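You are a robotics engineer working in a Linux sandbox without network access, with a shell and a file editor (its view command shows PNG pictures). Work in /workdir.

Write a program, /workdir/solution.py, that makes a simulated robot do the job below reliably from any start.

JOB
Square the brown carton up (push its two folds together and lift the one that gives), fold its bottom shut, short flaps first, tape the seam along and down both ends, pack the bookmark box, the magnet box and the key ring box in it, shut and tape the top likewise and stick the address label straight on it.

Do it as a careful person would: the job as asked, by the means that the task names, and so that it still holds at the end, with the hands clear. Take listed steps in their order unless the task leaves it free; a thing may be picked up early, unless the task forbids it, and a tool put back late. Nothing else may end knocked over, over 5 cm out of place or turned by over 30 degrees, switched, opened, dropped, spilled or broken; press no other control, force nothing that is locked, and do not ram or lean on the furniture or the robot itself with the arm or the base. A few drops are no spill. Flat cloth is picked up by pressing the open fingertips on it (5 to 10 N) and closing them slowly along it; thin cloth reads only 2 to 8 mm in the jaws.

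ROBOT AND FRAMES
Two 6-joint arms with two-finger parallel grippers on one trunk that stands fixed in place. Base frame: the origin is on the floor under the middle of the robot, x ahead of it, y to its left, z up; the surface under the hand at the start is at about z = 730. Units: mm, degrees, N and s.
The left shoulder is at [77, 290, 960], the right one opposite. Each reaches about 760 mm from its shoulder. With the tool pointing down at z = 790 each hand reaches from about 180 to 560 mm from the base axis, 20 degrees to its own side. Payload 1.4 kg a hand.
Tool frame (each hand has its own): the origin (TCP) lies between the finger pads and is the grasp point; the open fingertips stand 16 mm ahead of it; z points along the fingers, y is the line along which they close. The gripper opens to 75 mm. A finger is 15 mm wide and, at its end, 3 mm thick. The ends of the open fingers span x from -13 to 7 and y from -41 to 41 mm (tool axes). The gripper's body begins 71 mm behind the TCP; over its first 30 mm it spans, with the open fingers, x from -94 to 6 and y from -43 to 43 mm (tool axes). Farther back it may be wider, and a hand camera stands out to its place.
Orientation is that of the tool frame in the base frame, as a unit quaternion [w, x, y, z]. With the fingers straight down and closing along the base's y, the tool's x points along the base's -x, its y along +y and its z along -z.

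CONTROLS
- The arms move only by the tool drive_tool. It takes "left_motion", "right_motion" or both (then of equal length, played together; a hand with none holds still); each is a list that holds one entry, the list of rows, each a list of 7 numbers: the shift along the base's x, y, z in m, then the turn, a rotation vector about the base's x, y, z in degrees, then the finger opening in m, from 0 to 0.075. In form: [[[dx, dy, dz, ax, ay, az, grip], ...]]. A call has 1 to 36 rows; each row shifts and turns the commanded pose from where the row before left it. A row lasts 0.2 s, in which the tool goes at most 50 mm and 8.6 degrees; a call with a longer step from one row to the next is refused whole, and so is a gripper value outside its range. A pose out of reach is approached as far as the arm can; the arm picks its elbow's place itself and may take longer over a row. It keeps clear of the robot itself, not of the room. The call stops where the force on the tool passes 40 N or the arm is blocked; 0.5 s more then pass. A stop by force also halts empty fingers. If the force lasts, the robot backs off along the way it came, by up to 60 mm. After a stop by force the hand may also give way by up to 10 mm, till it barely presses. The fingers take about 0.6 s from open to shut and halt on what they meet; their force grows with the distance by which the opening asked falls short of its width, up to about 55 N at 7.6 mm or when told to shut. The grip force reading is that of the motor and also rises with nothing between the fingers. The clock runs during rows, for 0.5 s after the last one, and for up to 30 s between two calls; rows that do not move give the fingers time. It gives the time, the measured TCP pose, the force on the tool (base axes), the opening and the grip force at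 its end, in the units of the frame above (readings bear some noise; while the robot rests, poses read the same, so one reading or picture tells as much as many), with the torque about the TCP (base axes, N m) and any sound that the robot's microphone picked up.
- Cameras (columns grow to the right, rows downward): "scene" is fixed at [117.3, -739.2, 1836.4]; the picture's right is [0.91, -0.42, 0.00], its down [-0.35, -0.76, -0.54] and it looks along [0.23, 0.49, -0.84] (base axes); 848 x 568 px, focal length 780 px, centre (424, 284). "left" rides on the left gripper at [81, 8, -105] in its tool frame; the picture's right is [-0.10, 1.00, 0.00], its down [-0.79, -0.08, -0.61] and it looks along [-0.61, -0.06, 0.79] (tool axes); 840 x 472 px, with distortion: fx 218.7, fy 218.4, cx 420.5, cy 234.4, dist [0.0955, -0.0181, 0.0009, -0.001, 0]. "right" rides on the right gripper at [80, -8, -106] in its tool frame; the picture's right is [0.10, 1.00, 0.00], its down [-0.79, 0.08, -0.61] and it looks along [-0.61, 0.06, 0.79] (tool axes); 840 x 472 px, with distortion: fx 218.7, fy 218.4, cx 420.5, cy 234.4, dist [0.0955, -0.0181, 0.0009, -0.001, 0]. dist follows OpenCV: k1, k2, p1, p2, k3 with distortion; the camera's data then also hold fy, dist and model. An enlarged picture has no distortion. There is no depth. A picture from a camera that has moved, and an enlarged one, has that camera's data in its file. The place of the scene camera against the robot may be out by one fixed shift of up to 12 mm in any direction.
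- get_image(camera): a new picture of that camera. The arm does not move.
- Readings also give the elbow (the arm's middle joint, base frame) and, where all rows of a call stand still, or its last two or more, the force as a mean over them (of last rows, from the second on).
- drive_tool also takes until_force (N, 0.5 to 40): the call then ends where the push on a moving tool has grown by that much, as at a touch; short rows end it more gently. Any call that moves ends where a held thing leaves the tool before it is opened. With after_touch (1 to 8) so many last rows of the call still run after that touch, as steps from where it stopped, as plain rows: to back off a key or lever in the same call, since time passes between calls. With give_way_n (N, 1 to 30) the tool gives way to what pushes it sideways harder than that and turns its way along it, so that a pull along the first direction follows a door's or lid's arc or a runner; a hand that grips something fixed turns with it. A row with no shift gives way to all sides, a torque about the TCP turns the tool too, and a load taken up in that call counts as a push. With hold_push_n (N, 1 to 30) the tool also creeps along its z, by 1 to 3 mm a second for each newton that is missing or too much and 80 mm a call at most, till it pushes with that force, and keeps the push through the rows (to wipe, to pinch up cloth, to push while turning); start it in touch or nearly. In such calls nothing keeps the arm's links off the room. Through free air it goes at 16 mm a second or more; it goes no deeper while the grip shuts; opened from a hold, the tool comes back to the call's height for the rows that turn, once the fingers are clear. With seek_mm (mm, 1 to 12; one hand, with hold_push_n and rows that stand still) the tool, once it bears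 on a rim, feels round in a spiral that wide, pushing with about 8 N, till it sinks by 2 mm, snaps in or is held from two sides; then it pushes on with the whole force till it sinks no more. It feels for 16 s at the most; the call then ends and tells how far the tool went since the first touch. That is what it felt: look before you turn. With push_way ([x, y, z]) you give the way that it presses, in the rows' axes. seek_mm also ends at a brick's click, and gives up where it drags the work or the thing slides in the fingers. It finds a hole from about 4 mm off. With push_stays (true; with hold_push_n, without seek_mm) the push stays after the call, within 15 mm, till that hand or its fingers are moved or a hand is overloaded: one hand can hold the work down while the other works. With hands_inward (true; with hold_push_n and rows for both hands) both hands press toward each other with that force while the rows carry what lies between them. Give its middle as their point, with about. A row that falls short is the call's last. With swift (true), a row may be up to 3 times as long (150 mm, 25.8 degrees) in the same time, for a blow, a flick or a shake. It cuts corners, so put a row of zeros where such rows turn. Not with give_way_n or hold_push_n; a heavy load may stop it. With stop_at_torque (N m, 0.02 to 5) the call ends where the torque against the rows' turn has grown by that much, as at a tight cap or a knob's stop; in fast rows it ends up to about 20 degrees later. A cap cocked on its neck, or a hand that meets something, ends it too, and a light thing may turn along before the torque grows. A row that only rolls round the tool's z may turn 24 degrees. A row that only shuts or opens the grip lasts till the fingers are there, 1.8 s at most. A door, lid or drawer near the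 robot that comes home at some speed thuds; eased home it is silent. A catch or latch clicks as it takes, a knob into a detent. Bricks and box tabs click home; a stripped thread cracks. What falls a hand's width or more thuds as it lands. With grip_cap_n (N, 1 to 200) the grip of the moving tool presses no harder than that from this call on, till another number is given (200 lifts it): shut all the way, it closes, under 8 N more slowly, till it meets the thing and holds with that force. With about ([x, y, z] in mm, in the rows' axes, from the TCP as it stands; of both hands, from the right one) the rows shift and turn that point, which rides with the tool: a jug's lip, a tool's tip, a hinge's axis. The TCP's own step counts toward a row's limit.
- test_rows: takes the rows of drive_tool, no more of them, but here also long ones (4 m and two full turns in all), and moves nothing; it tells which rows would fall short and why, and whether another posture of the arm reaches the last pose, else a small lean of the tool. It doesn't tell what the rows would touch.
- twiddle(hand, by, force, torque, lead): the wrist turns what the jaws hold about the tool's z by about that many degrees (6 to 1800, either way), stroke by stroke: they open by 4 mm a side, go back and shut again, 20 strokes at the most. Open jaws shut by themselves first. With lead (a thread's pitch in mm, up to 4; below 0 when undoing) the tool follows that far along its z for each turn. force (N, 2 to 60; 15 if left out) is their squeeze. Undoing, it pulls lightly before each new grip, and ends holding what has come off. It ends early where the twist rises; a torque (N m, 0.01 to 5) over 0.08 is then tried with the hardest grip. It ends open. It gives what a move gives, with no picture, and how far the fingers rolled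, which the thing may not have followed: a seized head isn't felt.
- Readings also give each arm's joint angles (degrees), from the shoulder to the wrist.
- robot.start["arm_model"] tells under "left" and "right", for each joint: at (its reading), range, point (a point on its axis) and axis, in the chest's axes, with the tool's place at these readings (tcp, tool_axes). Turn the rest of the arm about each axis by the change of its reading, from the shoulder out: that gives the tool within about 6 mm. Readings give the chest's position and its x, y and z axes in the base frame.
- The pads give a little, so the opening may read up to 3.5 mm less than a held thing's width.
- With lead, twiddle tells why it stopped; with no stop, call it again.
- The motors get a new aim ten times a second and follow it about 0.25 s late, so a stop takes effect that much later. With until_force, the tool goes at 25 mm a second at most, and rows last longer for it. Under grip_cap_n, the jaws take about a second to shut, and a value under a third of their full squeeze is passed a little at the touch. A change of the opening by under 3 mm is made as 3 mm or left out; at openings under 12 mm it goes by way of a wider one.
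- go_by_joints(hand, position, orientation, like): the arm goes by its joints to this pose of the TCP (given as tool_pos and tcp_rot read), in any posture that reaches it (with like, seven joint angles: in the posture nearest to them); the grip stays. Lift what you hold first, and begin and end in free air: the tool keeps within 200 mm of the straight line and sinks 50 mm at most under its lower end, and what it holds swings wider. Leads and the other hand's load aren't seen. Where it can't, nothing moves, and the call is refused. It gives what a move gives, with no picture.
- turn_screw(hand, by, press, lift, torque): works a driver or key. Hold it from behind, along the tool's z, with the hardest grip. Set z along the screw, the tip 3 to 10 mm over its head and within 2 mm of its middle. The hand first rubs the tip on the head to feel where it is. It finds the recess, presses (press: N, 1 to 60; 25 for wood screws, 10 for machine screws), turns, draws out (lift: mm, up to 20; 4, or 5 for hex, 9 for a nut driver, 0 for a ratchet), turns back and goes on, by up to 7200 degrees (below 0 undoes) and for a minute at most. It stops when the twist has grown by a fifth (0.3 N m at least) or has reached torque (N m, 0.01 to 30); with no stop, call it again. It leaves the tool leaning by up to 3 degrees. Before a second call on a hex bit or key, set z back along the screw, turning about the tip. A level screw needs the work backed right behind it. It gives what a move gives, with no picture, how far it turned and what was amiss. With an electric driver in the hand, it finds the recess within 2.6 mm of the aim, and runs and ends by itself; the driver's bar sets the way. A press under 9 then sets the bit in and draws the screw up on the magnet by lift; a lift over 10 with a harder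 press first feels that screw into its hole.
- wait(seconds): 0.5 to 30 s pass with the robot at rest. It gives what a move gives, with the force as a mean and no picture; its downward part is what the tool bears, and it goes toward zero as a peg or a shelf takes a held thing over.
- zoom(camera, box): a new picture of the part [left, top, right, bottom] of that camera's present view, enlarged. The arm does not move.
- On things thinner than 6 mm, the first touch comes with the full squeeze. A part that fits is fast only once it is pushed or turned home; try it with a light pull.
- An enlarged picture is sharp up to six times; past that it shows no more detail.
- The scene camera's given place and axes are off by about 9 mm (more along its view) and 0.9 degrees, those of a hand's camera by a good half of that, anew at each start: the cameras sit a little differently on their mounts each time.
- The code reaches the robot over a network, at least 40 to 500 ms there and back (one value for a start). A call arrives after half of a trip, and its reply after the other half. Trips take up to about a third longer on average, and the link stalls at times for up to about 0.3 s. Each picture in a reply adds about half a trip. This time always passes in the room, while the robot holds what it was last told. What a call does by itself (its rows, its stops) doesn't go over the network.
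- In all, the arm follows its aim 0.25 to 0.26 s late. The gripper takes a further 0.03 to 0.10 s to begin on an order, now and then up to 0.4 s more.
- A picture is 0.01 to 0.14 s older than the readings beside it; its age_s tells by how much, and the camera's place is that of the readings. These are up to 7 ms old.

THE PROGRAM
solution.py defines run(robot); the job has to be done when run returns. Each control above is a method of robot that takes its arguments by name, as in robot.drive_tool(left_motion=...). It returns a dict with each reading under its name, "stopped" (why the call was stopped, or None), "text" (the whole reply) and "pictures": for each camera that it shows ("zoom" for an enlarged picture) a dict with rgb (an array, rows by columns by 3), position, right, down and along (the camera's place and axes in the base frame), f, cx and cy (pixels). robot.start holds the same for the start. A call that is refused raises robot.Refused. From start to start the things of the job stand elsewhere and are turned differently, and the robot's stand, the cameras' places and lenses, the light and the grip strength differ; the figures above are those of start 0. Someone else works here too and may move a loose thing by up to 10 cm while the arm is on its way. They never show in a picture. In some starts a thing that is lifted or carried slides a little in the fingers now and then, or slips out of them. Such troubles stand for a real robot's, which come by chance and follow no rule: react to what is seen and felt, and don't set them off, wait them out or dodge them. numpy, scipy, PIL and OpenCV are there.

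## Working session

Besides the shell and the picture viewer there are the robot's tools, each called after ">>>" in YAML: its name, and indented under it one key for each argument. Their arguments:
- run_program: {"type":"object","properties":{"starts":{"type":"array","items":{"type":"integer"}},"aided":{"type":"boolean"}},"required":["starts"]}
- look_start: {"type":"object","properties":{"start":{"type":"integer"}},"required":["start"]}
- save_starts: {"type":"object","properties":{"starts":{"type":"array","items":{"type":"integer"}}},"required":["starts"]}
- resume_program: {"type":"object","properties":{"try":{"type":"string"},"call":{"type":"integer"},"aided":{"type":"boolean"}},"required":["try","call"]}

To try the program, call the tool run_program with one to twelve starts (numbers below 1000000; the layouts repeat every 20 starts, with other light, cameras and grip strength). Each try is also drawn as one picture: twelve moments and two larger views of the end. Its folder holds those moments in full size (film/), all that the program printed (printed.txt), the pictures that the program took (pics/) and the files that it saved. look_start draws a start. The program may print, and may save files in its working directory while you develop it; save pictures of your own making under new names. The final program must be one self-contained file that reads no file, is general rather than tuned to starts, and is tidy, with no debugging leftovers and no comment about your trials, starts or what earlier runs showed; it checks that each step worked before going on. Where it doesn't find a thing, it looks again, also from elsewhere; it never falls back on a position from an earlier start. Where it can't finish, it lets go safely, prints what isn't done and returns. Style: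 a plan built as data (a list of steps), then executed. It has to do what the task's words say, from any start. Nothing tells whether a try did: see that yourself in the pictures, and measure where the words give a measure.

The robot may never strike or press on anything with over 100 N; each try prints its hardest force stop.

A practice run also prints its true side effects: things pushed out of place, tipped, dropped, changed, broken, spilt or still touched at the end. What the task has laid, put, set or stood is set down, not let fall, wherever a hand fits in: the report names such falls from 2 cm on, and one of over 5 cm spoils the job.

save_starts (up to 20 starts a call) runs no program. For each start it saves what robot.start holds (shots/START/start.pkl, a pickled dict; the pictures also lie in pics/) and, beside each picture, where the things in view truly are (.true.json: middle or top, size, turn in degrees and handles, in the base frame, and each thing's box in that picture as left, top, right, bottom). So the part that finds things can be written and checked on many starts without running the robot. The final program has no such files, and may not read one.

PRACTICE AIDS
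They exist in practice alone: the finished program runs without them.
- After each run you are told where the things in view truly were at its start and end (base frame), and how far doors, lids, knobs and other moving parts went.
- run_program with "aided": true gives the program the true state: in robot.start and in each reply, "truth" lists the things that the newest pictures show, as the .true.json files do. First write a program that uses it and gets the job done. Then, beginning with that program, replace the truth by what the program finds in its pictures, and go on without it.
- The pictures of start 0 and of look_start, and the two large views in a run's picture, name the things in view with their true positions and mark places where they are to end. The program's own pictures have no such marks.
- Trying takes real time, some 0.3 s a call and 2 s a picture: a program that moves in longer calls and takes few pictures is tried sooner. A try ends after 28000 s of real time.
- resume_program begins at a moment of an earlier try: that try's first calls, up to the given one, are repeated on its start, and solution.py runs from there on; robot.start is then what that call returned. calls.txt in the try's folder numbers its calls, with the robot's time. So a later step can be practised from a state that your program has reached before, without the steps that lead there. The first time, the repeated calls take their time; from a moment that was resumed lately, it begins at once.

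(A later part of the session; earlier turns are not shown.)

```bash
cd /workdir/fin && cat f_job.py l_pack.py
```

```text
# ---------------------------------------------------------------- the job's state, and looking at it

CARTON, GUN, FEEDER, LABEL = "carton", "tape gun", "label feeder", "label"
PARK = {hand: Aim(vec(200, 500 * SIDE[hand], 1040), leaning(50 * SIDE[hand], 20), 75.0) for hand in HANDS}
CLEAR_SIGHT = ry(-9)[:, 2]  # in the tool frame: the middle of what the camera sees past the fingers
GOOD_MATCH = 0.62
Load = namedtuple("Load", "name origin gap")
Load.__doc__ = "What a hand carries: its name, how it lay before, and how far it keeps the fingers apart."


def nearest_first(*offsets):
    """All combinations of the offsets, those from the start of each list first."""
    ranks = sorted(itertools.product(*(range(len(values)) for values in offsets)), key=norm)
    return [tuple(values[k] for values, k in zip(offsets, rank)) for rank in ranks]


def both_ways(step, count):
    return [0] + [sign * step * k for k in range(1, count + 1) for sign in (1, -1)]


def displacement(a, b):
    return float(np.linalg.norm(a.outline - replace(a, centre=b.centre, rotation=b.rotation).outline, axis=1).max())


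def choose(options, score, what, enough=25, least=2):
    option, margin = best(options, score, enough)
    if margin < least:
        raise Trouble(f"there is no room to {what}")
    return option


class Job:
    """What is known of the room, and the means to look at it."""

    def __init__(self, robot):
        self.rig = Rig(robot)
        self.things = self.rig.things
        self.things.update(unknown=Unknown(vec(0, 0, 0), np.eye(3)), table=Table(vec(100, 330, TABLE_Z), np.eye(3)))
        self.tints = self.gun_home = self.hold = None
        self.last_seen = None  # the carton, as opposed to where it is taken to be
        self.loads = {}  # by hand
        self.lost = {}  # for each thing that has slipped out and is not yet found, the hand that had it
        self.fold_force = 17  # with which the flat carton's folds are pushed next
        self.crease_rise = -2.0  # by which the fingertip is then aimed above their crease
        self.holding = False  # whether the left hand keeps the long flaps down
        self.sealed = False  # whether one whole strip of tape lies over them
        self.labelled = False

    @property
    def carton(self):
        return self.things[CARTON]

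    @carton.setter
    def carton(self, carton):
        self.things[CARTON] = carton

    @contextmanager
    def supposing(self, name, thing):
        """For planning: the room with one thing elsewhere."""
        actual, self.things[name] = self.things[name], thing
        try:
            yield
        finally:
            self.things[name] = actual

    def space(self, thing, *without, overhang=15):
        """How far a thing would be from all others, and from hanging too far over the table's edge."""
        foot = thing.outline[thing.outline[:, 2] < thing.outline[:, 2].min() + 12]
        return min(gaps(thing.outline, self.rig.solids("table", *without)).min(),
                   overhang + 20 - self.things["table"].overhang(foot))

    def park(self, *hands):
        away = {hand: PARK[hand] for hand in hands if norm(self.rig[hand].aim.tcp - PARK[hand].tcp) > 20}
        self.rig.travel(away)

    def take(self, hand, name, aim, gap):
        """Notes that the hand has shut on a thing, which lies in it as if the hand were at the aim."""
        self.loads[hand] = Load(name, self.things.pop(name), gap)
        self.rig[hand].cargo = self.loads[hand].origin.seen_from(aim)

    def leave(self, hand, place):
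        """Notes that the hand's load now lies at that place, if that is of any concern."""
        name, self.rig[hand].cargo = self.loads.pop(hand).name, None
        self.things.update({name: place} if place else {})

    def sight_load(self, hand, cameras, turns=("roll", "pitch", "turn")):
        """Measures how the load lies in the hand, where it may have swung between the fingers."""
        arm, name = self.rig[hand], self.loads[hand].name
        views, here = [View(self.rig, camera) for camera in cameras], arm.here()
        fits = {swing: refine(arm.cargo.carried(replace(here, rotation=here.rotation @ ry(swing))), views, self.screens(name),
                              ("x", "y", "z", *turns)) for swing in both_ways(3, 4)}
        fit = fits[max(fits, key=lambda swing: fits[swing].match - 0.003 * abs(swing))]
        if fit.match < GOOD_MATCH:
            raise Trouble(f"the {name} can't be made out in the hand")
        arm.cargo = fit.thing.seen_from(here)

    def view_from(self, hand, eye, target):
        """Takes the camera to about the eye, with the target in plain sight."""
        arm, solids, other = self.rig[hand], self.rig.solids(), self.rig[OTHER[hand]].bulk()

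        def aims():
            for *shift, roll in nearest_first((0, -50, 50, -100, -160), both_ways(65, 2), (0, -50, 50, 100), both_ways(30, 3)):
                rotation = axes(target - eye - shift, SHOULDER[hand] - eye - 150 * UP) @ rz(roll) @ ry(9)
                yield Aim(eye + shift - rotation @ arm.model.mount_at, rotation, 75.0 if arm.cargo is None else 0.0)

        def score(aim, floor):
            q, margin = arm.solve(aim)
            return 3 * margin if 3 * margin <= max(floor, 0) else min(3 * margin, self.rig.clearance(hand, q, 75, solids, other))

        self.rig.travel({hand: choose(aims(), score, f"look with the {hand} hand", least=8)})
        return View(self.rig, hand)

    def screens(self, name):
        """What may hide a thing from the cameras."""
        held = [self.rig[hand].cargo.carried(self.rig[hand].here()) for hand, load in self.loads.items() if load.name != name]
        standing = [thing for other, thing in self.things.items() if other not in (name, "unknown", "table")]
        return ROBOT_BODY + [part for thing in standing + held for part in thing.blocks()]

    def search(self, name, views):
        """Looks for a thing widely round its last place, or, in many views, everywhere."""
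        others, last = self.screens(name), self.things.get(name)
        if name == CARTON:
            if last is None:
                return find_flat_carton(views, others)
            return find_carton([last] + [self.last_seen] * (self.last_seen.upright != last.upright), views, others)
        near = None if last is None or len(views) > 4 else last.centre
        if name in BOXES:
            floors = [TABLE_Z] + [TABLE_Z + 30] * int(last is not None and self.things["table"].overhang([last.centre]) > -100)
            fit = max((find_box(name, views, self.tints, others, near, floor) for floor in floors), key=worth)
            doubtful = last is not None and len(views) > 1 and 0 < fit.match < 0.85
            return max(fit, find_fallen_box(fit.thing, views, others), key=worth) if doubtful else fit
        if name == GUN:
            return find_gun(views, self.tints, others)
        return find_feeder(views, self.tints, others, near)

    def accept(self, name, fit, doubt=0.0):
        """Notes a fit if it is good, and tells whether it was."""
        good = fit.match > GOOD_MATCH + doubt and fit.seen > 250
        if good:
            self.things[name] = fit.thing.facing(self.things[name].yaw) if name in BOXES and name in self.things else fit.thing
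            self.last_seen = fit.thing if name == CARTON else self.last_seen
        return good

    def busy(self, hand):
        return hand in self.loads or self.rig[hand].cargo is not None or any(self.rig[hand].aim.push)

    def find(self, name, hand, free=(), spans=None, afresh=False):
        """Goes and looks at a thing, or at what is most like it, from more and more places until it is found."""
        if not self.busy(OTHER[hand]):
            self.park(OTHER[hand])
        views, centre = [], self.things[name].centre

        def sights():
            for turn, out, height, short in ((0, 170, 300, 0), (-50, 200, 280, 0), (50, 200, 280, 50), (0, 100, 350, 80)):
                away = unit(at_height(SHOULDER[hand] - centre, 0))
                yield centre + out * rz(turn) @ away + height * UP, centre - short * away
            yield from SURVEYS[0][hand]

        doubts = (1 if name in self.lost else 0.14, 0.08, 0.04)  # one view can't tell how a fallen thing lies
        for (eye, target), doubt in itertools.zip_longest(sights(), doubts, fillvalue=0):
            views.append(self.view_from(hand, vec(*eye), vec(*target)))
            if not afresh and self.accept(name, locate(self.things[name], views, self.screens(name), {**NEARBY, **(spans or {})}, free), doubt):
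                return
            fit = self.search(name, views)
            if self.accept(name, fit, doubt):
                return
            centre = fit.thing.centre if fit.seen else centre
        raise Trouble(f"the {name} can't be found")

    def glance(self, name, hands, free=(), spans=None):
        """Looks at a thing from where the hands are. Tells whether it was seen near its last place."""
        views = [View(self.rig, hand) for hand in hands]
        fit = locate(self.things[name], views, self.screens(name), {**NEARBY, **(spans or {})}, free)
        if fit.match < 0.8:
            wider = locate(self.things[name], views, self.screens(name), {**(spans or {}), "x": 28, "y": 28, "yaw": 12}, free)
            fit = wider if wider.match > fit.match + 0.12 else fit
        return self.accept(name, fit, -0.06 if name == CARTON and displacement(self.carton, fit.thing) < 9 else 0.02)

    def approach(self, name, goals, free=(), leeway=18):
        """Brings the hands up to a thing and makes sure that it still lies there."""
        goals = {hand: goals[hand] for hand in HANDS if hand in goals}
        before = self.things[name]
        try:
            self.rig.travel(goals)
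        except Blocked:
            self.park(*(hand for hand in HANDS if hand in goals or not self.busy(hand)))
            self.rig.travel(goals)
        if not self.glance(name, goals, free):
            self.find(name, next(iter(goals)), free)
            if displacement(before, self.things[name]) < leeway:
                self.rig.travel(goals)
        if displacement(before, self.things[name]) >= leeway:
            raise Moved(f"the {name} has moved")


CALIBRATION_JOINTS = {
    LEFT: ((43, 43, 50, 55, 123, 38), (29, 35, 70, 34, 52, -52), (19, 31, 102, -16, 20, -9),
           (50, 19, 155, -75, 110, 84), (39, 35, 62, 70, 82, -76), (-57, 13, 134, 72, 27, 3),
           (20, 39, 60, 75, 67, 58), (94, 1, 152, -72, 158, -85), (15, -73, 146, 35, 65, 62)),
    RIGHT: ((36, 42, 71, 76, 156, 94), (-35, 14, 153, -53, 30, 42), (-21, 35, 83, 66, 47, 43),
            (36, 39, 75, 78, 122, -21), (-18, 7, 115, 14, 38, -100), (32, 4, 155, -73, 121, 33),
            (57, 6, 151, -42, 158, -110), (37, 48, 45, 58, 111, 38), (32, -54, 165, -9, 123, 44))}
# Eyes and targets: a first round over the table, and a second for what that missed.
SURVEYS = ({LEFT: (((290, 230, 1090), (340, 170, 730)), ((420, 120, 1100), (580, 80, 760)), ((300, 60, 1090), (330, -30, 730))),
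            RIGHT: (((300, -200, 1100), (360, -170, 730)), ((420, -300, 1100), (560, -250, 740)),
                    ((380, -500, 1090), (520, -560, 750)), ((260, -480, 1090), (300, -570, 730)))},
           {LEFT: (((260, 60, 1060), (220, 90, 730)), ((400, 280, 1080), (560, 120, 760)), ((380, -20, 1100), (480, -60, 730))),
            RIGHT: (((260, -330, 1080), (260, -280, 730)), ((380, -120, 1100), (500, -40, 730)), ((330, -640, 1060), (440, -620, 750)))})
LEVEL_SPREAD = vec(0.5, 0.5, 6)  # of the frame's roll, pitch and height


def look_round(job, sights, hand):
    views = [job.view_from(hand, vec(*eye), vec(*target)) for eye, target in sights[hand]]
    job.park(hand)
    return views


def reframe(job, views, tilt, shift):
    """Tilts and shifts the frame in which the arms are reckoned. The things stay at their heights."""
    def anew(point):
        return TABLE_Z * UP + tilt @ (point - TABLE_Z * UP) + shift

    for hand, arm in job.rig.arms.items():
        arm.model = replace(arm.model, shift=anew(SHOULDER[hand] + arm.model.shift) - SHOULDER[hand], tilt=tilt @ arm.model.tilt)
        arm.aim = arm.here()
    for name, thing in job.things.items():
        job.things[name] = thing.placed(anew(thing.centre), thing.yaw)
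    for view in views:
        view.place(job.rig)


def level(job, views, names):
    """Levels the frame on the named things, which all stand on the table."""
    rows, rises = [], []
    for name in names:
        thing = job.things[name]
        seen = refine(thing, views, job.screens(name), ("x", "y", "z", "yaw")).thing
        job.things[name] = thing.placed(seen.centre, seen.yaw)
        rows.append(vec(*np.radians([seen.centre[1], -seen.centre[0]]), 1) * LEVEL_SPREAD)
        rises.append(seen.centre[2] - thing.centre[2])
    rows, weights = np.array(rows), np.ones(len(rows))
    for _ in range(10):
        values = np.linalg.solve(rows.T * weights @ rows + np.eye(3), rows.T * weights @ rises)
        weights = 1 / (1 + ((rises - rows @ values) / 2) ** 2)
    roll, pitch, rise = values * LEVEL_SPREAD
    reframe(job, views, spin((-roll, -pitch, 0)), -rise * UP)


def survey(job):
    """Calibrates the arms on the table and the leaflet, and finds all things of the job."""
    rig, views, overview = job.rig, [], []
    job.park(*HANDS)
    for hand in HANDS:
        for joints in CALIBRATION_JOINTS[hand]:
            rig.travel({hand: Aim(*forward(hand, vec(*joints)), 75.0)})
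            views.append(View(rig, hand))
        overview += look_round(job, SURVEYS[0], hand)
    views += overview
    leaflet, match, _ = find_leaflet(views[::2], calibrate(rig, views))
    if match < GOOD_MATCH:
        raise Trouble("the leaflet can't be made out")
    job.things["leaflet"], job.tints = replace(leaflet, centre=at_height(leaflet.centre, TABLE_Z)), table_tints(views)
    level(job, views, ["leaflet"])
    names = missing = [FEEDER, *BOXES, GUN, CARTON]
    for sights in (*SURVEYS[1:], None):
        missing = [name for name in missing if not job.accept(name, job.search(name, overview))]
        if missing and sights is None:
            raise Trouble(f"the {' and the '.join(missing)} can't be found")
        if missing:
            overview += [view for hand in HANDS for view in look_round(job, sights, hand)]
    level(job, views, ["leaflet", *names])
    plate = locate(Plate(vec(0, 0, 0), np.eye(3)), views, [], {"x": 21}, ["z"])
    reframe(job, views, np.eye(3), vec(-plate.thing.centre[0] * (plate.match > GOOD_MATCH), 0, 0))
    table = find_table(views, job.screens("table"))
    if table.match < GOOD_MATCH:
        raise Trouble("the table's edges can't be made out")
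    job.things["table"] = table.thing
    del job.things["unknown"]


# ---------------------------------------------------------------- packing

Berth = namedtuple("Berth", "across along end lean")
Berth.__doc__ = """A box's place on the carton's floor, the end of the carton that the fingers point to, and
their lean across it, which keeps the wrist off the far flap."""
BERTHS = {"bookmark box": Berth(-33, 0, 1, 0), "magnet box": Berth(38, -45, -1, 14), "key ring box": Berth(38, 58, 1, 14)}
CARTON_FLOOR = -47


def packing_grasp(name, box):
    """The box is held off its middle, so that the gripper stays in the middle of the carton."""
    berth = BERTHS[name]
    return Grasp(15, 22 - berth.along * berth.end, 0, 0, box.size[2] - 23)


def berthed(carton, name, size, up=0):
    """A box in its berth; or, leaning, above it and nearer the carton's middle."""
    berth = BERTHS[name]
    across, lean = berth.across * np.interp(up, (40, 100), (1, 0.5)), berth.lean * (up > 0)
    height = CARTON_FLOOR + size[2] / 2 + size[1] / 2 * abs(cos_sin(lean)[1]) + up
    return Box(carton.at(across, berth.along, height), carton.rotation @ ry(-lean) @ rz(90 * berth.end), size)


def lies_in(carton, box):
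    across, along, height = (box.centre - carton.centre) @ carton.rotation
    return carton.upright and abs(across) < 75 and abs(along) < 105 and height < 35


def facing_right_hand(box):
    """The box, seen so that its x points away from the right shoulder."""
    return box.facing(heading(box.centre - SHOULDER[RIGHT]))


def handing_ease(job, name, box, floor):
    box = facing_right_hand(box)
    least = grasp_ease(job, RIGHT, name, box, packing_grasp(name, box), floor)
    return min(least, job.rig.ease([{RIGHT: box_aim(box, packing_grasp(name, box)).up(130)}], [name], floor))


def lower_into_carton(job, name):
    """Takes the box that the right hand holds down into its berth, lets go of it and comes out again."""
    rig, arm = job.rig, job.rig[RIGHT]

    def over(up, grip=0.0):
        return {RIGHT: held.aim_for(berthed(job.carton, name, held.size, up), grip)}

    held = arm.cargo
    job.approach(CARTON, over(200), SIDES)
    job.sight_load(RIGHT, [RIGHT], ("pitch", "turn"))
    held = arm.cargo
    rig.move(over(200))
    rig.settle(RIGHT)
    if not rig.move(over(100), over(40), speed=5, touch=8):
        rig.settle(RIGHT)
        rig.move(over(3), speed=4, touch=6)
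    height = arm.here().tcp[2] - over(1)[RIGHT].tcp[2]
    way_out = [up for up in (40, 100, 190) if up > height] or [200]
    if height > 36:
        rig.move(*map(over, way_out), speed=14)
        raise Trouble(f"something stopped the {name} on its way into the carton")
    job.leave(RIGHT, berthed(job.carton, name, held.size))
    opening = held.size[1] + 9
    rig.grip([RIGHT], opening)
    rig.move(*(over(up, opening) for up in way_out), speed=14, loose=True)


def pack(job, name):
    if not lies_in(job.carton, job.things[name]):
        if handing_ease(job, name, job.things[name], 8) <= 8:
            pass_on(job, RIGHT, name, lambda place, wanted: handing_ease(job, name, place, wanted) > wanted)
        job.park(LEFT)
        job.things[name] = facing_right_hand(job.things[name])
        pick_box(job, RIGHT, name, packing_grasp(name, job.things[name]))
        lower_into_carton(job, name)
    if not job.glance(name, [RIGHT], ["z", "pitch"], {"x": 14, "y": 14}):
        job.find(name, RIGHT)
    if not lies_in(job.carton, job.things[name]):
        raise Trouble(f"the {name} is not in the carton")
    del job.things[name]


def bring_before(job):
    """Sets the packed carton before the robot."""
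    carry(job, folding_place(job))
```

View /workdir/w/a.png

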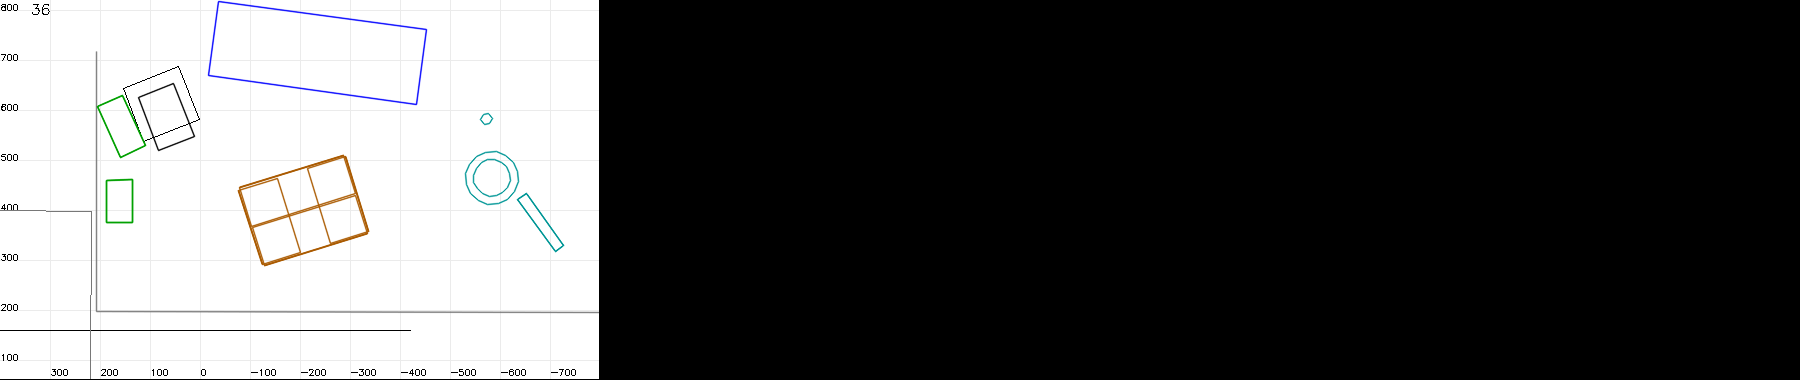

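```bash
cd /workdir/dev && ./bld && A=1 timeout 570 ./D 1 24 | tail -25
```

```text
0 ok 466c 102p 15s
1 ok 471c 106p 41s
2 ok 475c 106p 17s
3 ok 478c 104p 33s
4 ok 469c 100p 19s
5 ok 465c 102p 35s
6 ok 480c 104p 31s
7 ok 457c 98p 18s
8 ok 465c 102p 18s
9 ok 495c 112p 35s
10 ok 456c 98p 16s
11 ok 466c 102p 18s
12 ok 465c 102p 18s
13 ok 469c 100p 16s
14 ok 479c 104p 17s
15 ok 450c 100p 30s
16 ok 488c 108p 17s [1l feeder 2 lift_off]
17 ok 488c 108p 16s
18 ok 495c 112p 40s
19 ok 443c 96p 16s
```

>>> run_program:
  starts: [84,85,86,88,101,103,109,118]
  aided: true

```text
start 84: the program ran to its end; ended at 1436 s after 808 calls; force stops 0; side effects: none; picture: runs/103_start84/film.png
truly, at the start (base frame, mm): brown carton middle [379.0, -208.0, 732.0], turned -102.0 degrees; bookmark box middle [258.0, 106.0, 742.0], turned -116.0 degrees; brown carton inside top [336.0, -199.0, 813.0], turned -102.0 degrees; magnet box middle [443.0, 44.0, 746.0], turned 67.0 degrees; key ring box middle [224.0, -41.0, 744.0], turned 67.0 degrees; address label middle [553.0, 64.0, 805.0], turned -77.0 degrees; brown carton left wall middle [386.0, -179.0, 738.0], turned to 2.0 degrees (shut 90.0, open 0.0); brown carton front bottom flap middle [290.0, -189.0, 732.0], turned to 0.0 degrees (shut 90.0, open 0.0); brown carton left bottom flap middle [300.0, -161.0, 738.0], turned to 0.0 degrees (shut 90.0, open 0.0); brown carton back wall middle [345.0, -365.0, 741.0], turned to 178.0 degrees (shut 90.0, open 0.0); brown carton back bottom flap middle [256.0, -345.0, 741.0], turned to 0.0 degrees (shut 90.0, open 0.0); brown carton right wall middle [339.0, -394.0, 735.0], turned to 2.0 degrees (shut 90.0, open 0.0); brown carton front top flap middle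 [468.0, -228.0, 732.0], turned to 0.0 degrees (shut 90.0, open 0.0); brown carton left top flap middle [471.0, -197.0, 738.0], turned to 0.0 degrees (shut 90.0, open 0.0); brown carton right bottom flap middle [254.0, -376.0, 735.0], turned to -0.0 degrees (shut 90.0, open 0.0); brown carton back top flap middle [435.0, -384.0, 741.0], turned to 0.0 degrees (shut 90.0, open 0.0)
truly, at the end (base frame, mm): brown carton middle [460.0, -88.0, 782.0], turned -47.0 degrees; address label middle [435.0, -123.0, 835.0], turned -136.0 degrees; teal tape gun middle [346.0, -660.0, 759.0], turned 19.0 degrees; chipboard gift tag middle [240.0, 540.0, 761.0], turned -7.0 degrees; kitchen scale tare button middle [265.0, 624.0, 779.0], slid to -0.0 (shut 0.0, open 2.0); kitchen scale middle [210.0, 710.0, 769.0], turned 0.0 degrees; rubber stamp middle [-60.0, 535.0, 797.0], turned 0.0 degrees; ink pad middle [-50.0, 670.0, 768.0], turned 90.0 degrees; leaflet middle [637.0, -408.0, 863.0], turned -87.0 degrees
truly, parts that move: brown carton left wall turns from 90 (shut) to 0 (open) degrees: 2 at the start, 2 to 131.4 on the way, 90.4 at the end; brown carton front bottom flap turns from 90 (shut) to 0 (open) degrees: 0 at the start, -1.7 to 90.3 on the way, 90 at the end; brown carton left bottom flap turns from 90 (shut) to 0 (open) degrees: 0 at the start, -0.4 to 135.1 on the way, 89.7 at the end; brown carton back wall turns from 90 (shut) to 0 (open) degrees: 178 at the start, 48.6 to 178 on the way, 89.6 at the end; brown carton back bottom flap turns from 90 (shut) to 0 (open) degrees: 0 at the start, -7 to 90.3 on the way, 90 at the end; brown carton right wall turns from 90 (shut) to 0 (open) degrees: 2 at the start, 2 to 131.4 on the way, 90.4 at the end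; brown carton front top flap turns from 90 (shut) to 0 (open) degrees: 0 at the start, -1.5 to 90.3 on the way, 90.3 at the end; brown carton left top flap turns from 90 (shut) to 0 (open) degrees: 0 at the start, -0.8 to 134.4 on the way, 90 at the end

start 85: the program ran to its end; ended at 1520 s after 871 calls; force stops 0; side effects: none; picture: runs/103_start85/film.png
truly, at the start (base frame, mm): brown carton middle [334.0, -268.0, 732.0], turned -97.0 degrees; bookmark box middle [234.0, -16.0, 742.0], turned 101.0 degrees; brown carton inside top [290.0, -263.0, 813.0], turned -97.0 degrees; magnet box middle [324.0, -22.0, 746.0], turned 102.0 degrees; key ring box middle [281.0, 121.0, 744.0], turned 172.0 degrees; address label middle [431.0, 93.0, 805.0], turned -87.0 degrees; brown carton back wall middle [313.0, -427.0, 741.0], turned to 178.0 degrees (shut 90.0, open 0.0); brown carton back top flap middle [404.0, -439.0, 741.0], turned to 0.0 degrees (shut 90.0, open 0.0); brown carton left wall middle [338.0, -239.0, 738.0], turned to 2.0 degrees (shut 90.0, open 0.0); brown carton back bottom flap middle [223.0, -415.0, 741.0], turned to 0.0 degrees (shut 90.0, open 0.0); brown carton front top flap middle [425.0, -280.0, 732.0], turned to 0.0 degrees (shut 90.0, open 0.0); brown carton left top flap middle [425.0, -250.0, 738.0], turned to 0.0 degrees (shut 90.0, open 0.0); brown carton front bottom flap middle [243.0, -257.0, 732.0], turned to 0.0 degrees (shut 90.0, open 0.0); brown carton left bottom flap middle [251.0, -227.0, 738.0], turned to 0.0 degrees (shut 90.0, open 0.0); label feeder middle [457.0, 94.0, 767.0], turned -87.0 degrees; leaflet middle [619.0, -269.0, 863.0], turned -98.0 degrees
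truly, at the end (base frame, mm): brown carton middle [457.0, -139.0, 782.0], turned -53.0 degrees; address label middle [427.0, -169.0, 835.0], turned -140.0 degrees; teal tape gun middle [366.0, -660.0, 759.0], turned 4.0 degrees; brown carton right top flap middle [436.0, -248.0, 829.0], turned to 90.0 degrees (shut 90.0, open 0.0); brown carton right wall middle [461.0, -280.0, 782.0], turned to 88.0 degrees (shut 90.0, open 0.0); brown carton back wall middle [330.0, -243.0, 782.0], turned to 92.0 degrees (shut 90.0, open 0.0); brown carton back top flap middle [363.0, -218.0, 833.0], turned to 90.2 degrees (shut 90.0, open 0.0)
truly, parts that move: brown carton back wall turns from 90 (shut) to 0 (open) degrees: 178 at the start, 48.8 to 178 on the way, 92 at the end; brown carton back top flap turns from 90 (shut) to 0 (open) degrees: 0 at the start, -12.1 to 90.3 on the way, 90.2 at the end; brown carton left wall turns from 90 (shut) to 0 (open) degrees: 2 at the start, 2 to 131.2 on the way, 88 at the end; brown carton back bottom flap turns from 90 (shut) to 0 (open) degrees: 0 at the start, -5.3 to 90.3 on the way, 90 at the end; brown carton front top flap turns from 90 (shut) to 0 (open) degrees: 0 at the start, -1.6 to 90.3 on the way, 90.3 at the end; brown carton left top flap turns from 90 (shut) to 0 (open) degrees: 0 at the start, -1.5 to 133.6 on the way, 90 at the end; brown carton front bottom flap turns from 90 (shut) to 0 (open) degrees: 0 at the start, -1.5 to 90.3 on the way, 90 at the end; brown carton left bottom flap turns from 90 (shut) to 0 (open) degrees: 0 at the start, -0.3 to 133.4 on the way, 89.7 at the end

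start 86: the program ran to its end; ended at 1542 s after 898 calls; force stops 0; side effects: none; picture: runs/103_start86/film.png
truly, at the start (base frame, mm): brown carton middle [291.0, -191.0, 732.0], turned -95.0 degrees; bookmark box middle [311.0, 157.0, 742.0], turned -92.0 degrees; brown carton inside top [246.0, -187.0, 813.0], turned -95.0 degrees; magnet box middle [414.0, 62.0, 746.0], turned -60.0 degrees; key ring box middle [244.0, 4.0, 744.0], turned 1.0 degrees; address label middle [529.0, 66.0, 805.0], turned -96.0 degrees; brown carton left wall middle [294.0, -161.0, 738.0], turned to 2.0 degrees (shut 90.0, open 0.0); brown carton left top flap middle [381.0, -169.0, 738.0], turned to 0.0 degrees (shut 90.0, open 0.0); brown carton front top flap middle [382.0, -199.0, 732.0], turned to 0.0 degrees (shut 90.0, open 0.0); brown carton left bottom flap middle [207.0, -153.0, 738.0], turned to 0.0 degrees (shut 90.0, open 0.0); brown carton back wall middle [276.0, -350.0, 741.0], turned to 178.0 degrees (shut 90.0, open 0.0); chipboard gift tag middle [240.0, 590.0, 761.0], turned -7.0 degrees; brown carton back top flap middle [367.0, -359.0, 741.0], turned to 0.0 degrees (shut 90.0, open 0.0); brown carton front bottom flap middle [200.0, -183.0, 732.0], turned to 0.0 degrees (shut 90.0, open 0.0); brown carton right wall middle [273.0, -381.0, 735.0], turned to 2.0 degrees (shut 90.0, open 0.0); brown carton right top flap middle [361.0, -388.0, 735.0], turned to -0.0 degrees (shut 90.0, open 0.0)
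truly, at the end (base frame, mm): brown carton middle [450.0, -117.0, 782.0], turned -49.0 degrees; address label middle [413.0, -150.0, 836.0], turned -141.0 degrees; teal tape gun middle [485.0, -600.0, 759.0], turned 3.0 degrees; chipboard gift tag middle [240.0, 590.0, 761.0], turned -7.0 degrees; kitchen scale tare button middle [265.0, 674.0, 779.0], slid to -0.0 (shut 0.0, open 2.0); chipboard gift tag middle [70.0, 590.0, 761.0], turned 6.0 degrees; brown carton right wall middle [461.0, -253.0, 782.0], turned to 92.0 degrees (shut 90.0, open 0.0); kitchen scale middle [210.0, 760.0, 769.0], turned 0.0 degrees; brown carton right top flap middle [435.0, -222.0, 829.0], turned to 90.0 degrees (shut 90.0, open 0.0); leaflet middle [630.0, -271.0, 863.0], turned -98.0 degrees; brown carton back top flap middle [354.0, -194.0, 833.0], turned to 90.2 degrees (shut 90.0, open 0.0); brown carton back wall middle [324.0, -221.0, 782.0], turned to 88.0 degrees (shut 90.0, open 0.0); ink pad middle [-50.0, 720.0, 768.0], turned 90.0 degrees; brown carton front top flap middle [420.0, -144.0, 833.0], turned to 90.3 degrees (shut 90.0, open 0.0)
truly, parts that move: brown carton left wall turns from 90 (shut) to 0 (open) degrees: 2 at the start, 2 to 122.8 on the way, 92 at the end; brown carton left top flap turns from 90 (shut) to 0 (open) degrees: 0 at the start, -1.5 to 133.9 on the way, 90 at the end; brown carton front top flap turns from 90 (shut) to 0 (open) degrees: 0 at the start, -1.4 to 90.3 on the way, 90.3 at the end; brown carton left bottom flap turns from 90 (shut) to 0 (open) degrees: 0 at the start, -0.5 to 133.5 on the way, 89.7 at the end; brown carton back wall turns from 90 (shut) to 0 (open) degrees: 178 at the start, 57.2 to 178 on the way, 88 at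 the end; brown carton back top flap turns from 90 (shut) to 0 (open) degrees: 0 at the start, -6.9 to 90.3 on the way, 90.2 at the end; brown carton front bottom flap turns from 90 (shut) to 0 (open) degrees: 0 at the start, -1.5 to 90.3 on the way, 90 at the end; brown carton right wall turns from 90 (shut) to 0 (open) degrees: 2 at the start, 2 to 122.8 on the way, 92 at the end

start 88: the program ran to its end; ended at 1342 s after 808 calls; force stops 0; side effects: none; picture: runs/103_start88/film.png
truly, at the start (base frame, mm): brown carton middle [359.0, -55.0, 732.0], turned -81.0 degrees; bookmark box middle [457.0, 276.0, 742.0], turned -32.0 degrees; brown carton inside top [314.0, -61.0, 813.0], turned -81.0 degrees; magnet box middle [500.0, 117.0, 746.0], turned -4.0 degrees; key ring box middle [356.0, 132.0, 744.0], turned -47.0 degrees; address label middle [650.0, 192.0, 805.0], turned -114.0 degrees; brown carton front bottom flap middle [268.0, -68.0, 732.0], turned to 0.0 degrees (shut 90.0, open 0.0); brown carton back bottom flap middle [292.0, -226.0, 741.0], turned to 0.0 degrees (shut 90.0, open 0.0); brown carton left bottom flap middle [268.0, -38.0, 738.0], turned to 0.0 degrees (shut 90.0, open 0.0); brown carton back wall middle [383.0, -213.0, 741.0], turned to 178.0 degrees (shut 90.0, open 0.0); brown carton left wall middle [354.0, -25.0, 738.0], turned to 2.0 degrees (shut 90.0, open 0.0); brown carton right bottom flap middle [301.0, -256.0, 735.0], turned to -0.0 degrees (shut 90.0, open 0.0); brown carton right wall middle [387.0, -243.0, 735.0], turned to 2.0 degrees (shut 90.0, open 0.0); brown carton front top flap middle [449.0, -41.0, 732.0], turned to 0.0 degrees (shut 90.0, open 0.0); brown carton left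 top flap middle [440.0, -12.0, 738.0], turned to 0.0 degrees (shut 90.0, open 0.0); brown carton back top flap middle [473.0, -199.0, 741.0], turned to 0.0 degrees (shut 90.0, open 0.0)
truly, at the end (base frame, mm): brown carton middle [473.0, -44.0, 782.0], turned -41.0 degrees; address label middle [449.0, -80.0, 835.0], turned -131.0 degrees; teal tape gun middle [538.0, -511.0, 759.0], turned 27.0 degrees; brown carton right wall middle [502.0, -177.0, 782.0], turned to 92.1 degrees (shut 90.0, open 0.0); brown carton right top flap middle [473.0, -149.0, 829.0], turned to 90.0 degrees (shut 90.0, open 0.0); brown carton back top flap middle [389.0, -134.0, 833.0], turned to 90.2 degrees (shut 90.0, open 0.0); brown carton back wall middle [362.0, -164.0, 782.0], turned to 87.9 degrees (shut 90.0, open 0.0); brown carton front top flap middle [447.0, -75.0, 833.0], turned to 90.3 degrees (shut 90.0, open 0.0); brown carton back bottom flap middle [389.0, -134.0, 732.0], turned to 90.0 degrees (shut 90.0, open 0.0)
truly, parts that move: brown carton front bottom flap turns from 90 (shut) to 0 (open) degrees: 0 at the start, -1.1 to 90.3 on the way, 90 at the end; brown carton back bottom flap turns from 90 (shut) to 0 (open) degrees: 0 at the start, -9.9 to 90.3 on the way, 90 at the end; brown carton left bottom flap turns from 90 (shut) to 0 (open) degrees: 0 at the start, -0.1 to 134.7 on the way, 89.7 at the end; brown carton back wall turns from 90 (shut) to 0 (open) degrees: 178 at the start, 49.1 to 178 on the way, 87.9 at the end; brown carton left wall turns from 90 (shut) to 0 (open) degrees: 2 at the start, 2 to 130.9 on the way, 92.1 at the end; brown carton right bottom flap turns from 90 (shut) to 0 (open) degrees: -0 at the start, -0 to 134.9 on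 the way, 89.7 at the end; brown carton right wall turns from 90 (shut) to 0 (open) degrees: 2 at the start, 2 to 130.9 on the way, 92.1 at the end; brown carton front top flap turns from 90 (shut) to 0 (open) degrees: 0 at the start, -2.2 to 90.3 on the way, 90.3 at the end

start 101: the program ran to its end; ended at 1079 s after 599 calls; force stops 0; side effects: none; picture: runs/103_start101/film.png
truly, at the start (base frame, mm): bookmark box middle [321.0, 203.0, 742.0], turned 0.0 degrees; brown carton inside top [287.0, -163.0, 813.0], turned -129.0 degrees; magnet box middle [349.0, 119.0, 746.0], turned -173.0 degrees; key ring box middle [222.0, 60.0, 744.0], turned 163.0 degrees; address label middle [516.0, 87.0, 805.0], turned -108.0 degrees; brown carton left top flap middle [409.0, -222.0, 738.0], turned to 0.0 degrees (shut 90.0, open 0.0); brown carton left wall middle [341.0, -167.0, 738.0], turned to 2.0 degrees (shut 90.0, open 0.0); brown carton front top flap middle [393.0, -248.0, 732.0], turned to 0.0 degrees (shut 90.0, open 0.0); brown carton left bottom flap middle [272.0, -112.0, 738.0], turned to 0.0 degrees (shut 90.0, open 0.0); leaflet middle [592.0, -245.0, 863.0], turned -90.0 degrees; brown carton front bottom flap middle [250.0, -133.0, 732.0], turned to 0.0 degrees (shut 90.0, open 0.0); chipboard gift tag middle [190.0, 590.0, 761.0], turned -7.0 degrees; brown carton back top flap middle [293.0, -372.0, 741.0], turned to 0.0 degrees (shut 90.0, open 0.0); brown carton back wall middle [222.0, -315.0, 741.0], turned to 178.0 degrees (shut 90.0, open 0.0); brown carton right top flap middle [271.0, -393.0, 735.0], turned to -0.0 degrees (shut 90.0, open 0.0); brown carton right wall middle [203.0, -339.0, 735.0], turned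 to 2.0 degrees (shut 90.0, open 0.0)
truly, at the end (base frame, mm): brown carton middle [443.0, -204.0, 782.0], turned -84.0 degrees; magnet box middle [408.0, -256.0, 753.0], turned 95.0 degrees; key ring box middle [244.0, 400.0, 774.0], turned -178.0 degrees; address label middle [516.0, 87.0, 805.0], turned -108.0 degrees; chipboard gift tag middle [190.0, 590.0, 761.0], turned -7.0 degrees; brown carton right top flap middle [374.0, -327.0, 870.0], turned to -1.4 degrees (shut 90.0, open 0.0); brown carton back top flap middle [280.0, -226.0, 874.0], turned to -0.7 degrees (shut 90.0, open 0.0); teal tape gun middle [337.0, -615.0, 759.0], turned 36.0 degrees; chipboard gift tag middle [20.0, 590.0, 761.0], turned 6.0 degrees; brown carton right wall middle [374.0, -326.0, 782.0], turned to 88.6 degrees (shut 90.0, open 0.0); brown carton back wall middle [281.0, -226.0, 782.0], turned to 91.4 degrees (shut 90.0, open 0.0); brown carton right bottom flap middle [369.0, -286.0, 736.0], turned to 89.9 degrees (shut 90.0, open 0.0); brown carton front top flap middle [442.0, -204.0, 874.0], turned to 0.7 degrees (shut 90.0, open 0.0); brown carton back bottom flap middle [321.0, -222.0, 732.0], turned to 90.2 degrees (shut 90.0, open 0.0)
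truly, parts that move: brown carton left top flap turns from 90 (shut) to 0 (open) degrees: 0 at the start, -0.6 to 0 on the way, -0.6 at the end; brown carton left wall turns from 90 (shut) to 0 (open) degrees: 2 at the start, 2 to 130.7 on the way, 88.6 at the end; brown carton front top flap turns from 90 (shut) to 0 (open) degrees: 0 at the start, -0.4 to 3 on the way, 0.7 at the end; brown carton left bottom flap turns from 90 (shut) to 0 (open) degrees: 0 at the start, -0.2 to 135.3 on the way, 89.9 at the end; brown carton front bottom flap turns from 90 (shut) to 0 (open) degrees: 0 at the start, -3 to 90.3 on the way, 90.1 at the end; brown carton back top flap turns from 90 (shut) to 0 (open) degrees: 0 at the start, -10.8 to 2.7 on the way, -0.7 at the end; brown carton back wall turns from 90 (shut) to 0 (open) degrees: 178 at the start, 49.3 to 178 on the way, 91.4 at the end; brown carton right top flap turns from 90 (shut) to 0 (open) degrees: -0 at the start, -1.4 to 0.4 on the way, -1.4 at the end

start 103: the program ran to its end; ended at 1424 s after 817 calls; force stops 0; side effects: none; picture: runs/103_start103/film.png
truly, at the start (base frame, mm): brown carton middle [402.0, -186.0, 732.0], turned -97.0 degrees; bookmark box middle [434.0, 128.0, 742.0], turned 64.0 degrees; brown carton inside top [358.0, -180.0, 813.0], turned -97.0 degrees; magnet box middle [391.0, -8.0, 746.0], turned 178.0 degrees; key ring box middle [268.0, 52.0, 744.0], turned 111.0 degrees; address label middle [547.0, 83.0, 805.0], turned -87.0 degrees; brown carton back bottom flap middle [292.0, -333.0, 741.0], turned to 0.0 degrees (shut 90.0, open 0.0); brown carton front bottom flap middle [312.0, -175.0, 732.0], turned to 0.0 degrees (shut 90.0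, open 0.0); brown carton left bottom flap middle [319.0, -145.0, 738.0], turned to 0.0 degrees (shut 90.0, open 0.0); brown carton back wall middle [383.0, -345.0, 741.0], turned to 178.0 degrees (shut 90.0, open 0.0); brown carton right bottom flap middle [292.0, -364.0, 735.0], turned to -0.0 degrees (shut 90.0, open 0.0); brown carton left wall middle [406.0, -156.0, 738.0], turned to 2.0 degrees (shut 90.0, open 0.0); brown carton right wall middle [379.0, -375.0, 735.0], turned to 2.0 degrees (shut 90.0, open 0.0); label feeder middle [573.0, 84.0, 767.0], turned -87.0 degrees; brown carton back top flap middle [474.0, -356.0, 741.0], turned to 0.0 degrees (shut 90.0, open 0.0); brown carton front top flap middle [493.0, -197.0, 732.0], turned to 0.0 degrees (shut 90.0, open 0.0)
truly, at the end (base frame, mm): address label middle [436.0, -113.0, 835.0], turned -139.0 degrees; teal tape gun middle [355.0, -542.0, 759.0], turned 25.0 degrees; chipboard gift tag middle [240.0, 590.0, 761.0], turned -7.0 degrees; brown carton back wall middle [352.0, -199.0, 782.0], turned to 92.4 degrees (shut 90.0, open 0.0); brown carton back top flap middle [382.0, -172.0, 833.0], turned to 90.2 degrees (shut 90.0, open 0.0); brown carton right top flap middle [457.0, -196.0, 829.0], turned to 90.0 degrees (shut 90.0, open 0.0); brown carton right wall middle [485.0, -225.0, 782.0], turned to 87.6 degrees (shut 90.0, open 0.0); brown carton front top flap middle [439.0, -112.0, 833.0], turned to 90.3 degrees (shut 90.0, open 0.0); leaflet middle [678.0, -315.0, 863.0], turned -83.0 degrees; brown carton left top flap middle [364.0, -88.0, 829.0], turned to 90.0 degrees (shut 90.0, open 0.0)
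truly, parts that move: brown carton back bottom flap turns from 90 (shut) to 0 (open) degrees: 0 at the start, -10.2 to 90.3 on the way, 90 at the end; brown carton front bottom flap turns from 90 (shut) to 0 (open) degrees: 0 at the start, -0.8 to 90.3 on the way, 90 at the end; brown carton left bottom flap turns from 90 (shut) to 0 (open) degrees: 0 at the start, 0 to 134.1 on the way, 89.7 at the end; brown carton back wall turns from 90 (shut) to 0 (open) degrees: 178 at the start, 48.7 to 178 on the way, 92.4 at the end; brown carton right bottom flap turns from 90 (shut) to 0 (open) degrees: -0 at the start, -0 to 139.6 on the way, 89.7 at the end; brown carton left wall turns from 90 (shut) to 0 (open) degrees: 2 at the start, 2 to 131.3 on the way, 87.6 at the end; brown carton right wall turns from 90 (shut) to 0 (open) degrees: 2 at the start, 2 to 131.3 on the way, 87.6 at the end; brown carton back top flap turns from 90 (shut) to 0 (open) degrees: 0 at the start, -7.6 to 90.3 on the way, 90.2 at the end

start 109: the program ran to its end; ended at 1571 s after 768 calls; force stops 0; side effects: none; picture: runs/103_start109/film.png
truly, at the start (base frame, mm): brown carton middle [399.0, -212.0, 732.0], turned -83.0 degrees; bookmark box middle [338.0, 107.0, 742.0], turned -168.0 degrees; brown carton inside top [355.0, -217.0, 813.0], turned -83.0 degrees; magnet box middle [382.0, -41.0, 746.0], turned 1.0 degrees; key ring box middle [235.0, -62.0, 744.0], turned 22.0 degrees; address label middle [558.0, 3.0, 805.0], turned -88.0 degrees; brown carton left bottom flap middle [309.0, -192.0, 738.0], turned to 0.0 degrees (shut 90.0, open 0.0); brown carton front bottom flap middle [309.0, -223.0, 732.0], turned to 0.0 degrees (shut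 90.0, open 0.0); brown carton left wall middle [396.0, -182.0, 738.0], turned to 2.0 degrees (shut 90.0, open 0.0); brown carton back bottom flap middle [328.0, -381.0, 741.0], turned to 0.0 degrees (shut 90.0, open 0.0); brown carton back wall middle [419.0, -370.0, 741.0], turned to 178.0 degrees (shut 90.0, open 0.0); brown carton left top flap middle [483.0, -171.0, 738.0], turned to 0.0 degrees (shut 90.0, open 0.0); brown carton front top flap middle [490.0, -201.0, 732.0], turned to 0.0 degrees (shut 90.0, open 0.0); brown carton right bottom flap middle [335.0, -411.0, 735.0], turned to -0.0 degrees (shut 90.0, open 0.0); brown carton right wall middle [422.0, -400.0, 735.0], turned to 2.0 degrees (shut 90.0, open 0.0); brown carton back top flap middle [509.0, -359.0, 741.0], turned to 0.0 degrees (shut 90.0, open 0.0)
truly, at the end (base frame, mm): brown carton middle [459.0, -104.0, 782.0], turned -47.0 degrees; address label middle [428.0, -140.0, 835.0], turned -139.0 degrees; teal tape gun middle [362.0, -608.0, 759.0], turned -7.0 degrees; kitchen scale middle [210.0, 710.0, 769.0], turned 0.0 degrees; brown carton back wall middle [344.0, -221.0, 782.0], turned to 92.4 degrees (shut 90.0, open 0.0); brown carton back top flap middle [374.0, -193.0, 833.0], turned to 90.2 degrees (shut 90.0, open 0.0); brown carton right top flap middle [449.0, -215.0, 829.0], turned to 90.0 degrees (shut 90.0, open 0.0); brown carton right wall middle [478.0, -244.0, 782.0], turned to 87.6 degrees (shut 90.0, open 0.0)
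truly, parts that move: brown carton left bottom flap turns from 90 (shut) to 0 (open) degrees: 0 at the start, 0 to 133.6 on the way, 89.7 at the end; brown carton front bottom flap turns from 90 (shut) to 0 (open) degrees: 0 at the start, -1.4 to 90.3 on the way, 90 at the end; brown carton left wall turns from 90 (shut) to 0 (open) degrees: 2 at the start, 2 to 131.1 on the way, 87.6 at the end; brown carton back bottom flap turns from 90 (shut) to 0 (open) degrees: 0 at the start, -6.1 to 90.3 on the way, 90 at the end; brown carton back wall turns from 90 (shut) to 0 (open) degrees: 178 at the start, 48.9 to 178 on the way, 92.4 at the end; brown carton left top flap turns from 90 (shut) to 0 (open) degrees: 0 at the start, -0.5 to 131.5 on the way, 90 at the end; brown carton front top flap turns from 90 (shut) to 0 (open) degrees: 0 at the start, -1.5 to 90.3 on the way, 90.3 at the end; brown carton right bottom flap turns from 90 (shut) to 0 (open) degrees: -0 at the start, -0.4 to 137.6 on the way, 89.7 at the end

start 118: the program ran to its end; ended at 1662 s after 801 calls; force stops 0; side effects: none; picture: runs/103_start118/film.png
truly, at the start (base frame, mm): brown carton middle [329.0, -267.0, 732.0], turned -84.0 degrees; bookmark box middle [264.0, 142.0, 742.0], turned -30.0 degrees; brown carton inside top [285.0, -271.0, 813.0], turned -84.0 degrees; magnet box middle [403.0, -23.0, 746.0], turned 31.0 degrees; key ring box middle [253.0, -82.0, 744.0], turned 53.0 degrees; address label middle [554.0, -7.0, 805.0], turned -65.0 degrees; brown carton left wall middle [326.0, -237.0, 738.0], turned to 2.0 degrees (shut 90.0, open 0.0); brown carton left top flap middle [413.0, -228.0, 738.0], turned to 0.0 degrees (shut 90.0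, open 0.0); brown carton front top flap middle [420.0, -257.0, 732.0], turned to 0.0 degrees (shut 90.0, open 0.0); brown carton back wall middle [345.0, -426.0, 741.0], turned to 178.0 degrees (shut 90.0, open 0.0); brown carton left bottom flap middle [239.0, -245.0, 738.0], turned to 0.0 degrees (shut 90.0, open 0.0); brown carton front bottom flap middle [238.0, -276.0, 732.0], turned to 0.0 degrees (shut 90.0, open 0.0); brown carton back top flap middle [436.0, -417.0, 741.0], turned to 0.0 degrees (shut 90.0, open 0.0); brown carton back bottom flap middle [254.0, -435.0, 741.0], turned to 0.0 degrees (shut 90.0, open 0.0); leaflet middle [651.0, -356.0, 863.0], turned -93.0 degrees; teal tape gun middle [368.0, -621.0, 759.0], turned 2.0 degrees
truly, at the end (base frame, mm): brown carton middle [465.0, -199.0, 782.0], turned -46.0 degrees; address label middle [441.0, -237.0, 835.0], turned -136.0 degrees; teal tape gun middle [373.0, -625.0, 759.0], turned 1.0 degrees; brown carton back top flap middle [380.0, -289.0, 833.0], turned to 90.2 degrees (shut 90.0, open 0.0); brown carton back wall middle [351.0, -317.0, 782.0], turned to 92.2 degrees (shut 90.0, open 0.0); brown carton right top flap middle [456.0, -310.0, 829.0], turned to 90.0 degrees (shut 90.0, open 0.0); brown carton right wall middle [485.0, -339.0, 782.0], turned to 87.8 degrees (shut 90.0, open 0.0); brown carton front top flap middle [435.0, -227.0, 833.0], turned to 90.3 degrees (shut 90.0, open 0.0); brown carton left top flap middle [360.0, -206.0, 829.0], turned to 90.0 degrees (shut 90.0, open 0.0); leaflet middle [654.0, -357.0, 863.0], turned -94.0 degrees; brown carton left wall middle [330.0, -177.0, 782.0], turned to 87.8 degrees (shut 90.0, open 0.0)
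truly, parts that move: brown carton left wall turns from 90 (shut) to 0 (open) degrees: 2 at the start, 2 to 130.6 on the way, 87.8 at the end; brown carton left top flap turns from 90 (shut) to 0 (open) degrees: 0 at the start, -0.7 to 134.1 on the way, 90 at the end; brown carton front top flap turns from 90 (shut) to 0 (open) degrees: 0 at the start, -2 to 90.3 on the way, 90.3 at the end; brown carton back wall turns from 90 (shut) to 0 (open) degrees: 178 at the start, 49.4 to 178 on the way, 92.2 at the end; brown carton left bottom flap turns from 90 (shut) to 0 (open) degrees: 0 at the start, 0 to 134.4 on the way, 89.7 at the end; brown carton front bottom flap turns from 90 (shut) to 0 (open) degrees: 0 at the start, -0.4 to 90.3 on the way, 90 at the end; brown carton back top flap turns from 90 (shut) to 0 (open) degrees: 0 at the start, -13.1 to 90.3 on the way, 90.2 at the end; brown carton back bottom flap turns from 90 (shut) to 0 (open) degrees: 0 at the start, -8.5 to 90.3 on the way, 90 at the end
```

```bash
cd /workdir/dev && ./S 103
```

```text
103_start101: last step 15 FAILED cpu 125 rej 3
    Trying to pack the key ring box: the key ring box is not between the fingers.
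    Trying to pack the key ring box: the key ring box is not between the fingers.
    Trying to pack the key ring box: the key ring box is not between the fingers.
    Trying to pack the key ring box: the key ring box is not between the fingers.
    About to pack the key ring box: the key ring box has moved.
    Trying to pack the key ring box: the key ring box is not between the fingers.
103_start103: last step 24 done cpu 119 rej 5
    About to pack the key ring box: the key ring box has moved.
    Trying to pack the key ring box: the fingers met something beside the key ring box.
103_start109: last step 24 done cpu 118 rej 2
    About to set the boxes aside: the key ring box has moved.
103_start118: last step 24 done cpu 121 rej 0
103_start84: last step 24 done cpu 105 rej 0
103_start85: last step 24 done cpu 139 rej 5
    Trying to square the carton up: the carton's folds do not give.
    About to pack the key ring box: the key ring box has moved.
    Trying to pack the key ring box: stopped in row 8 (left hand): the held thing left the tool.
    Trying to pack the key ring box: the key ring box can't be taken where it lies.
    Trying to fold the top's long flaps: the far flap is not between the fingers.
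103_start86: last step 24 done cpu 147 rej 9
    Trying to pack the key ring box: stopped in row 5 (left hand): the held thing left the tool.
    Trying to tape the top: stopped in row 6 (right hand): the held thing left the tool.
103_start88: last step 24 done cpu 107 rej 6
    Trying to fold the bottom's long flaps: the near flap is not between the fingers.
    Trying to pack the bookmark box: stopped in row 6 (left hand): the held thing left the tool.
    About to pack the bookmark box: the bookmark box has moved.
```

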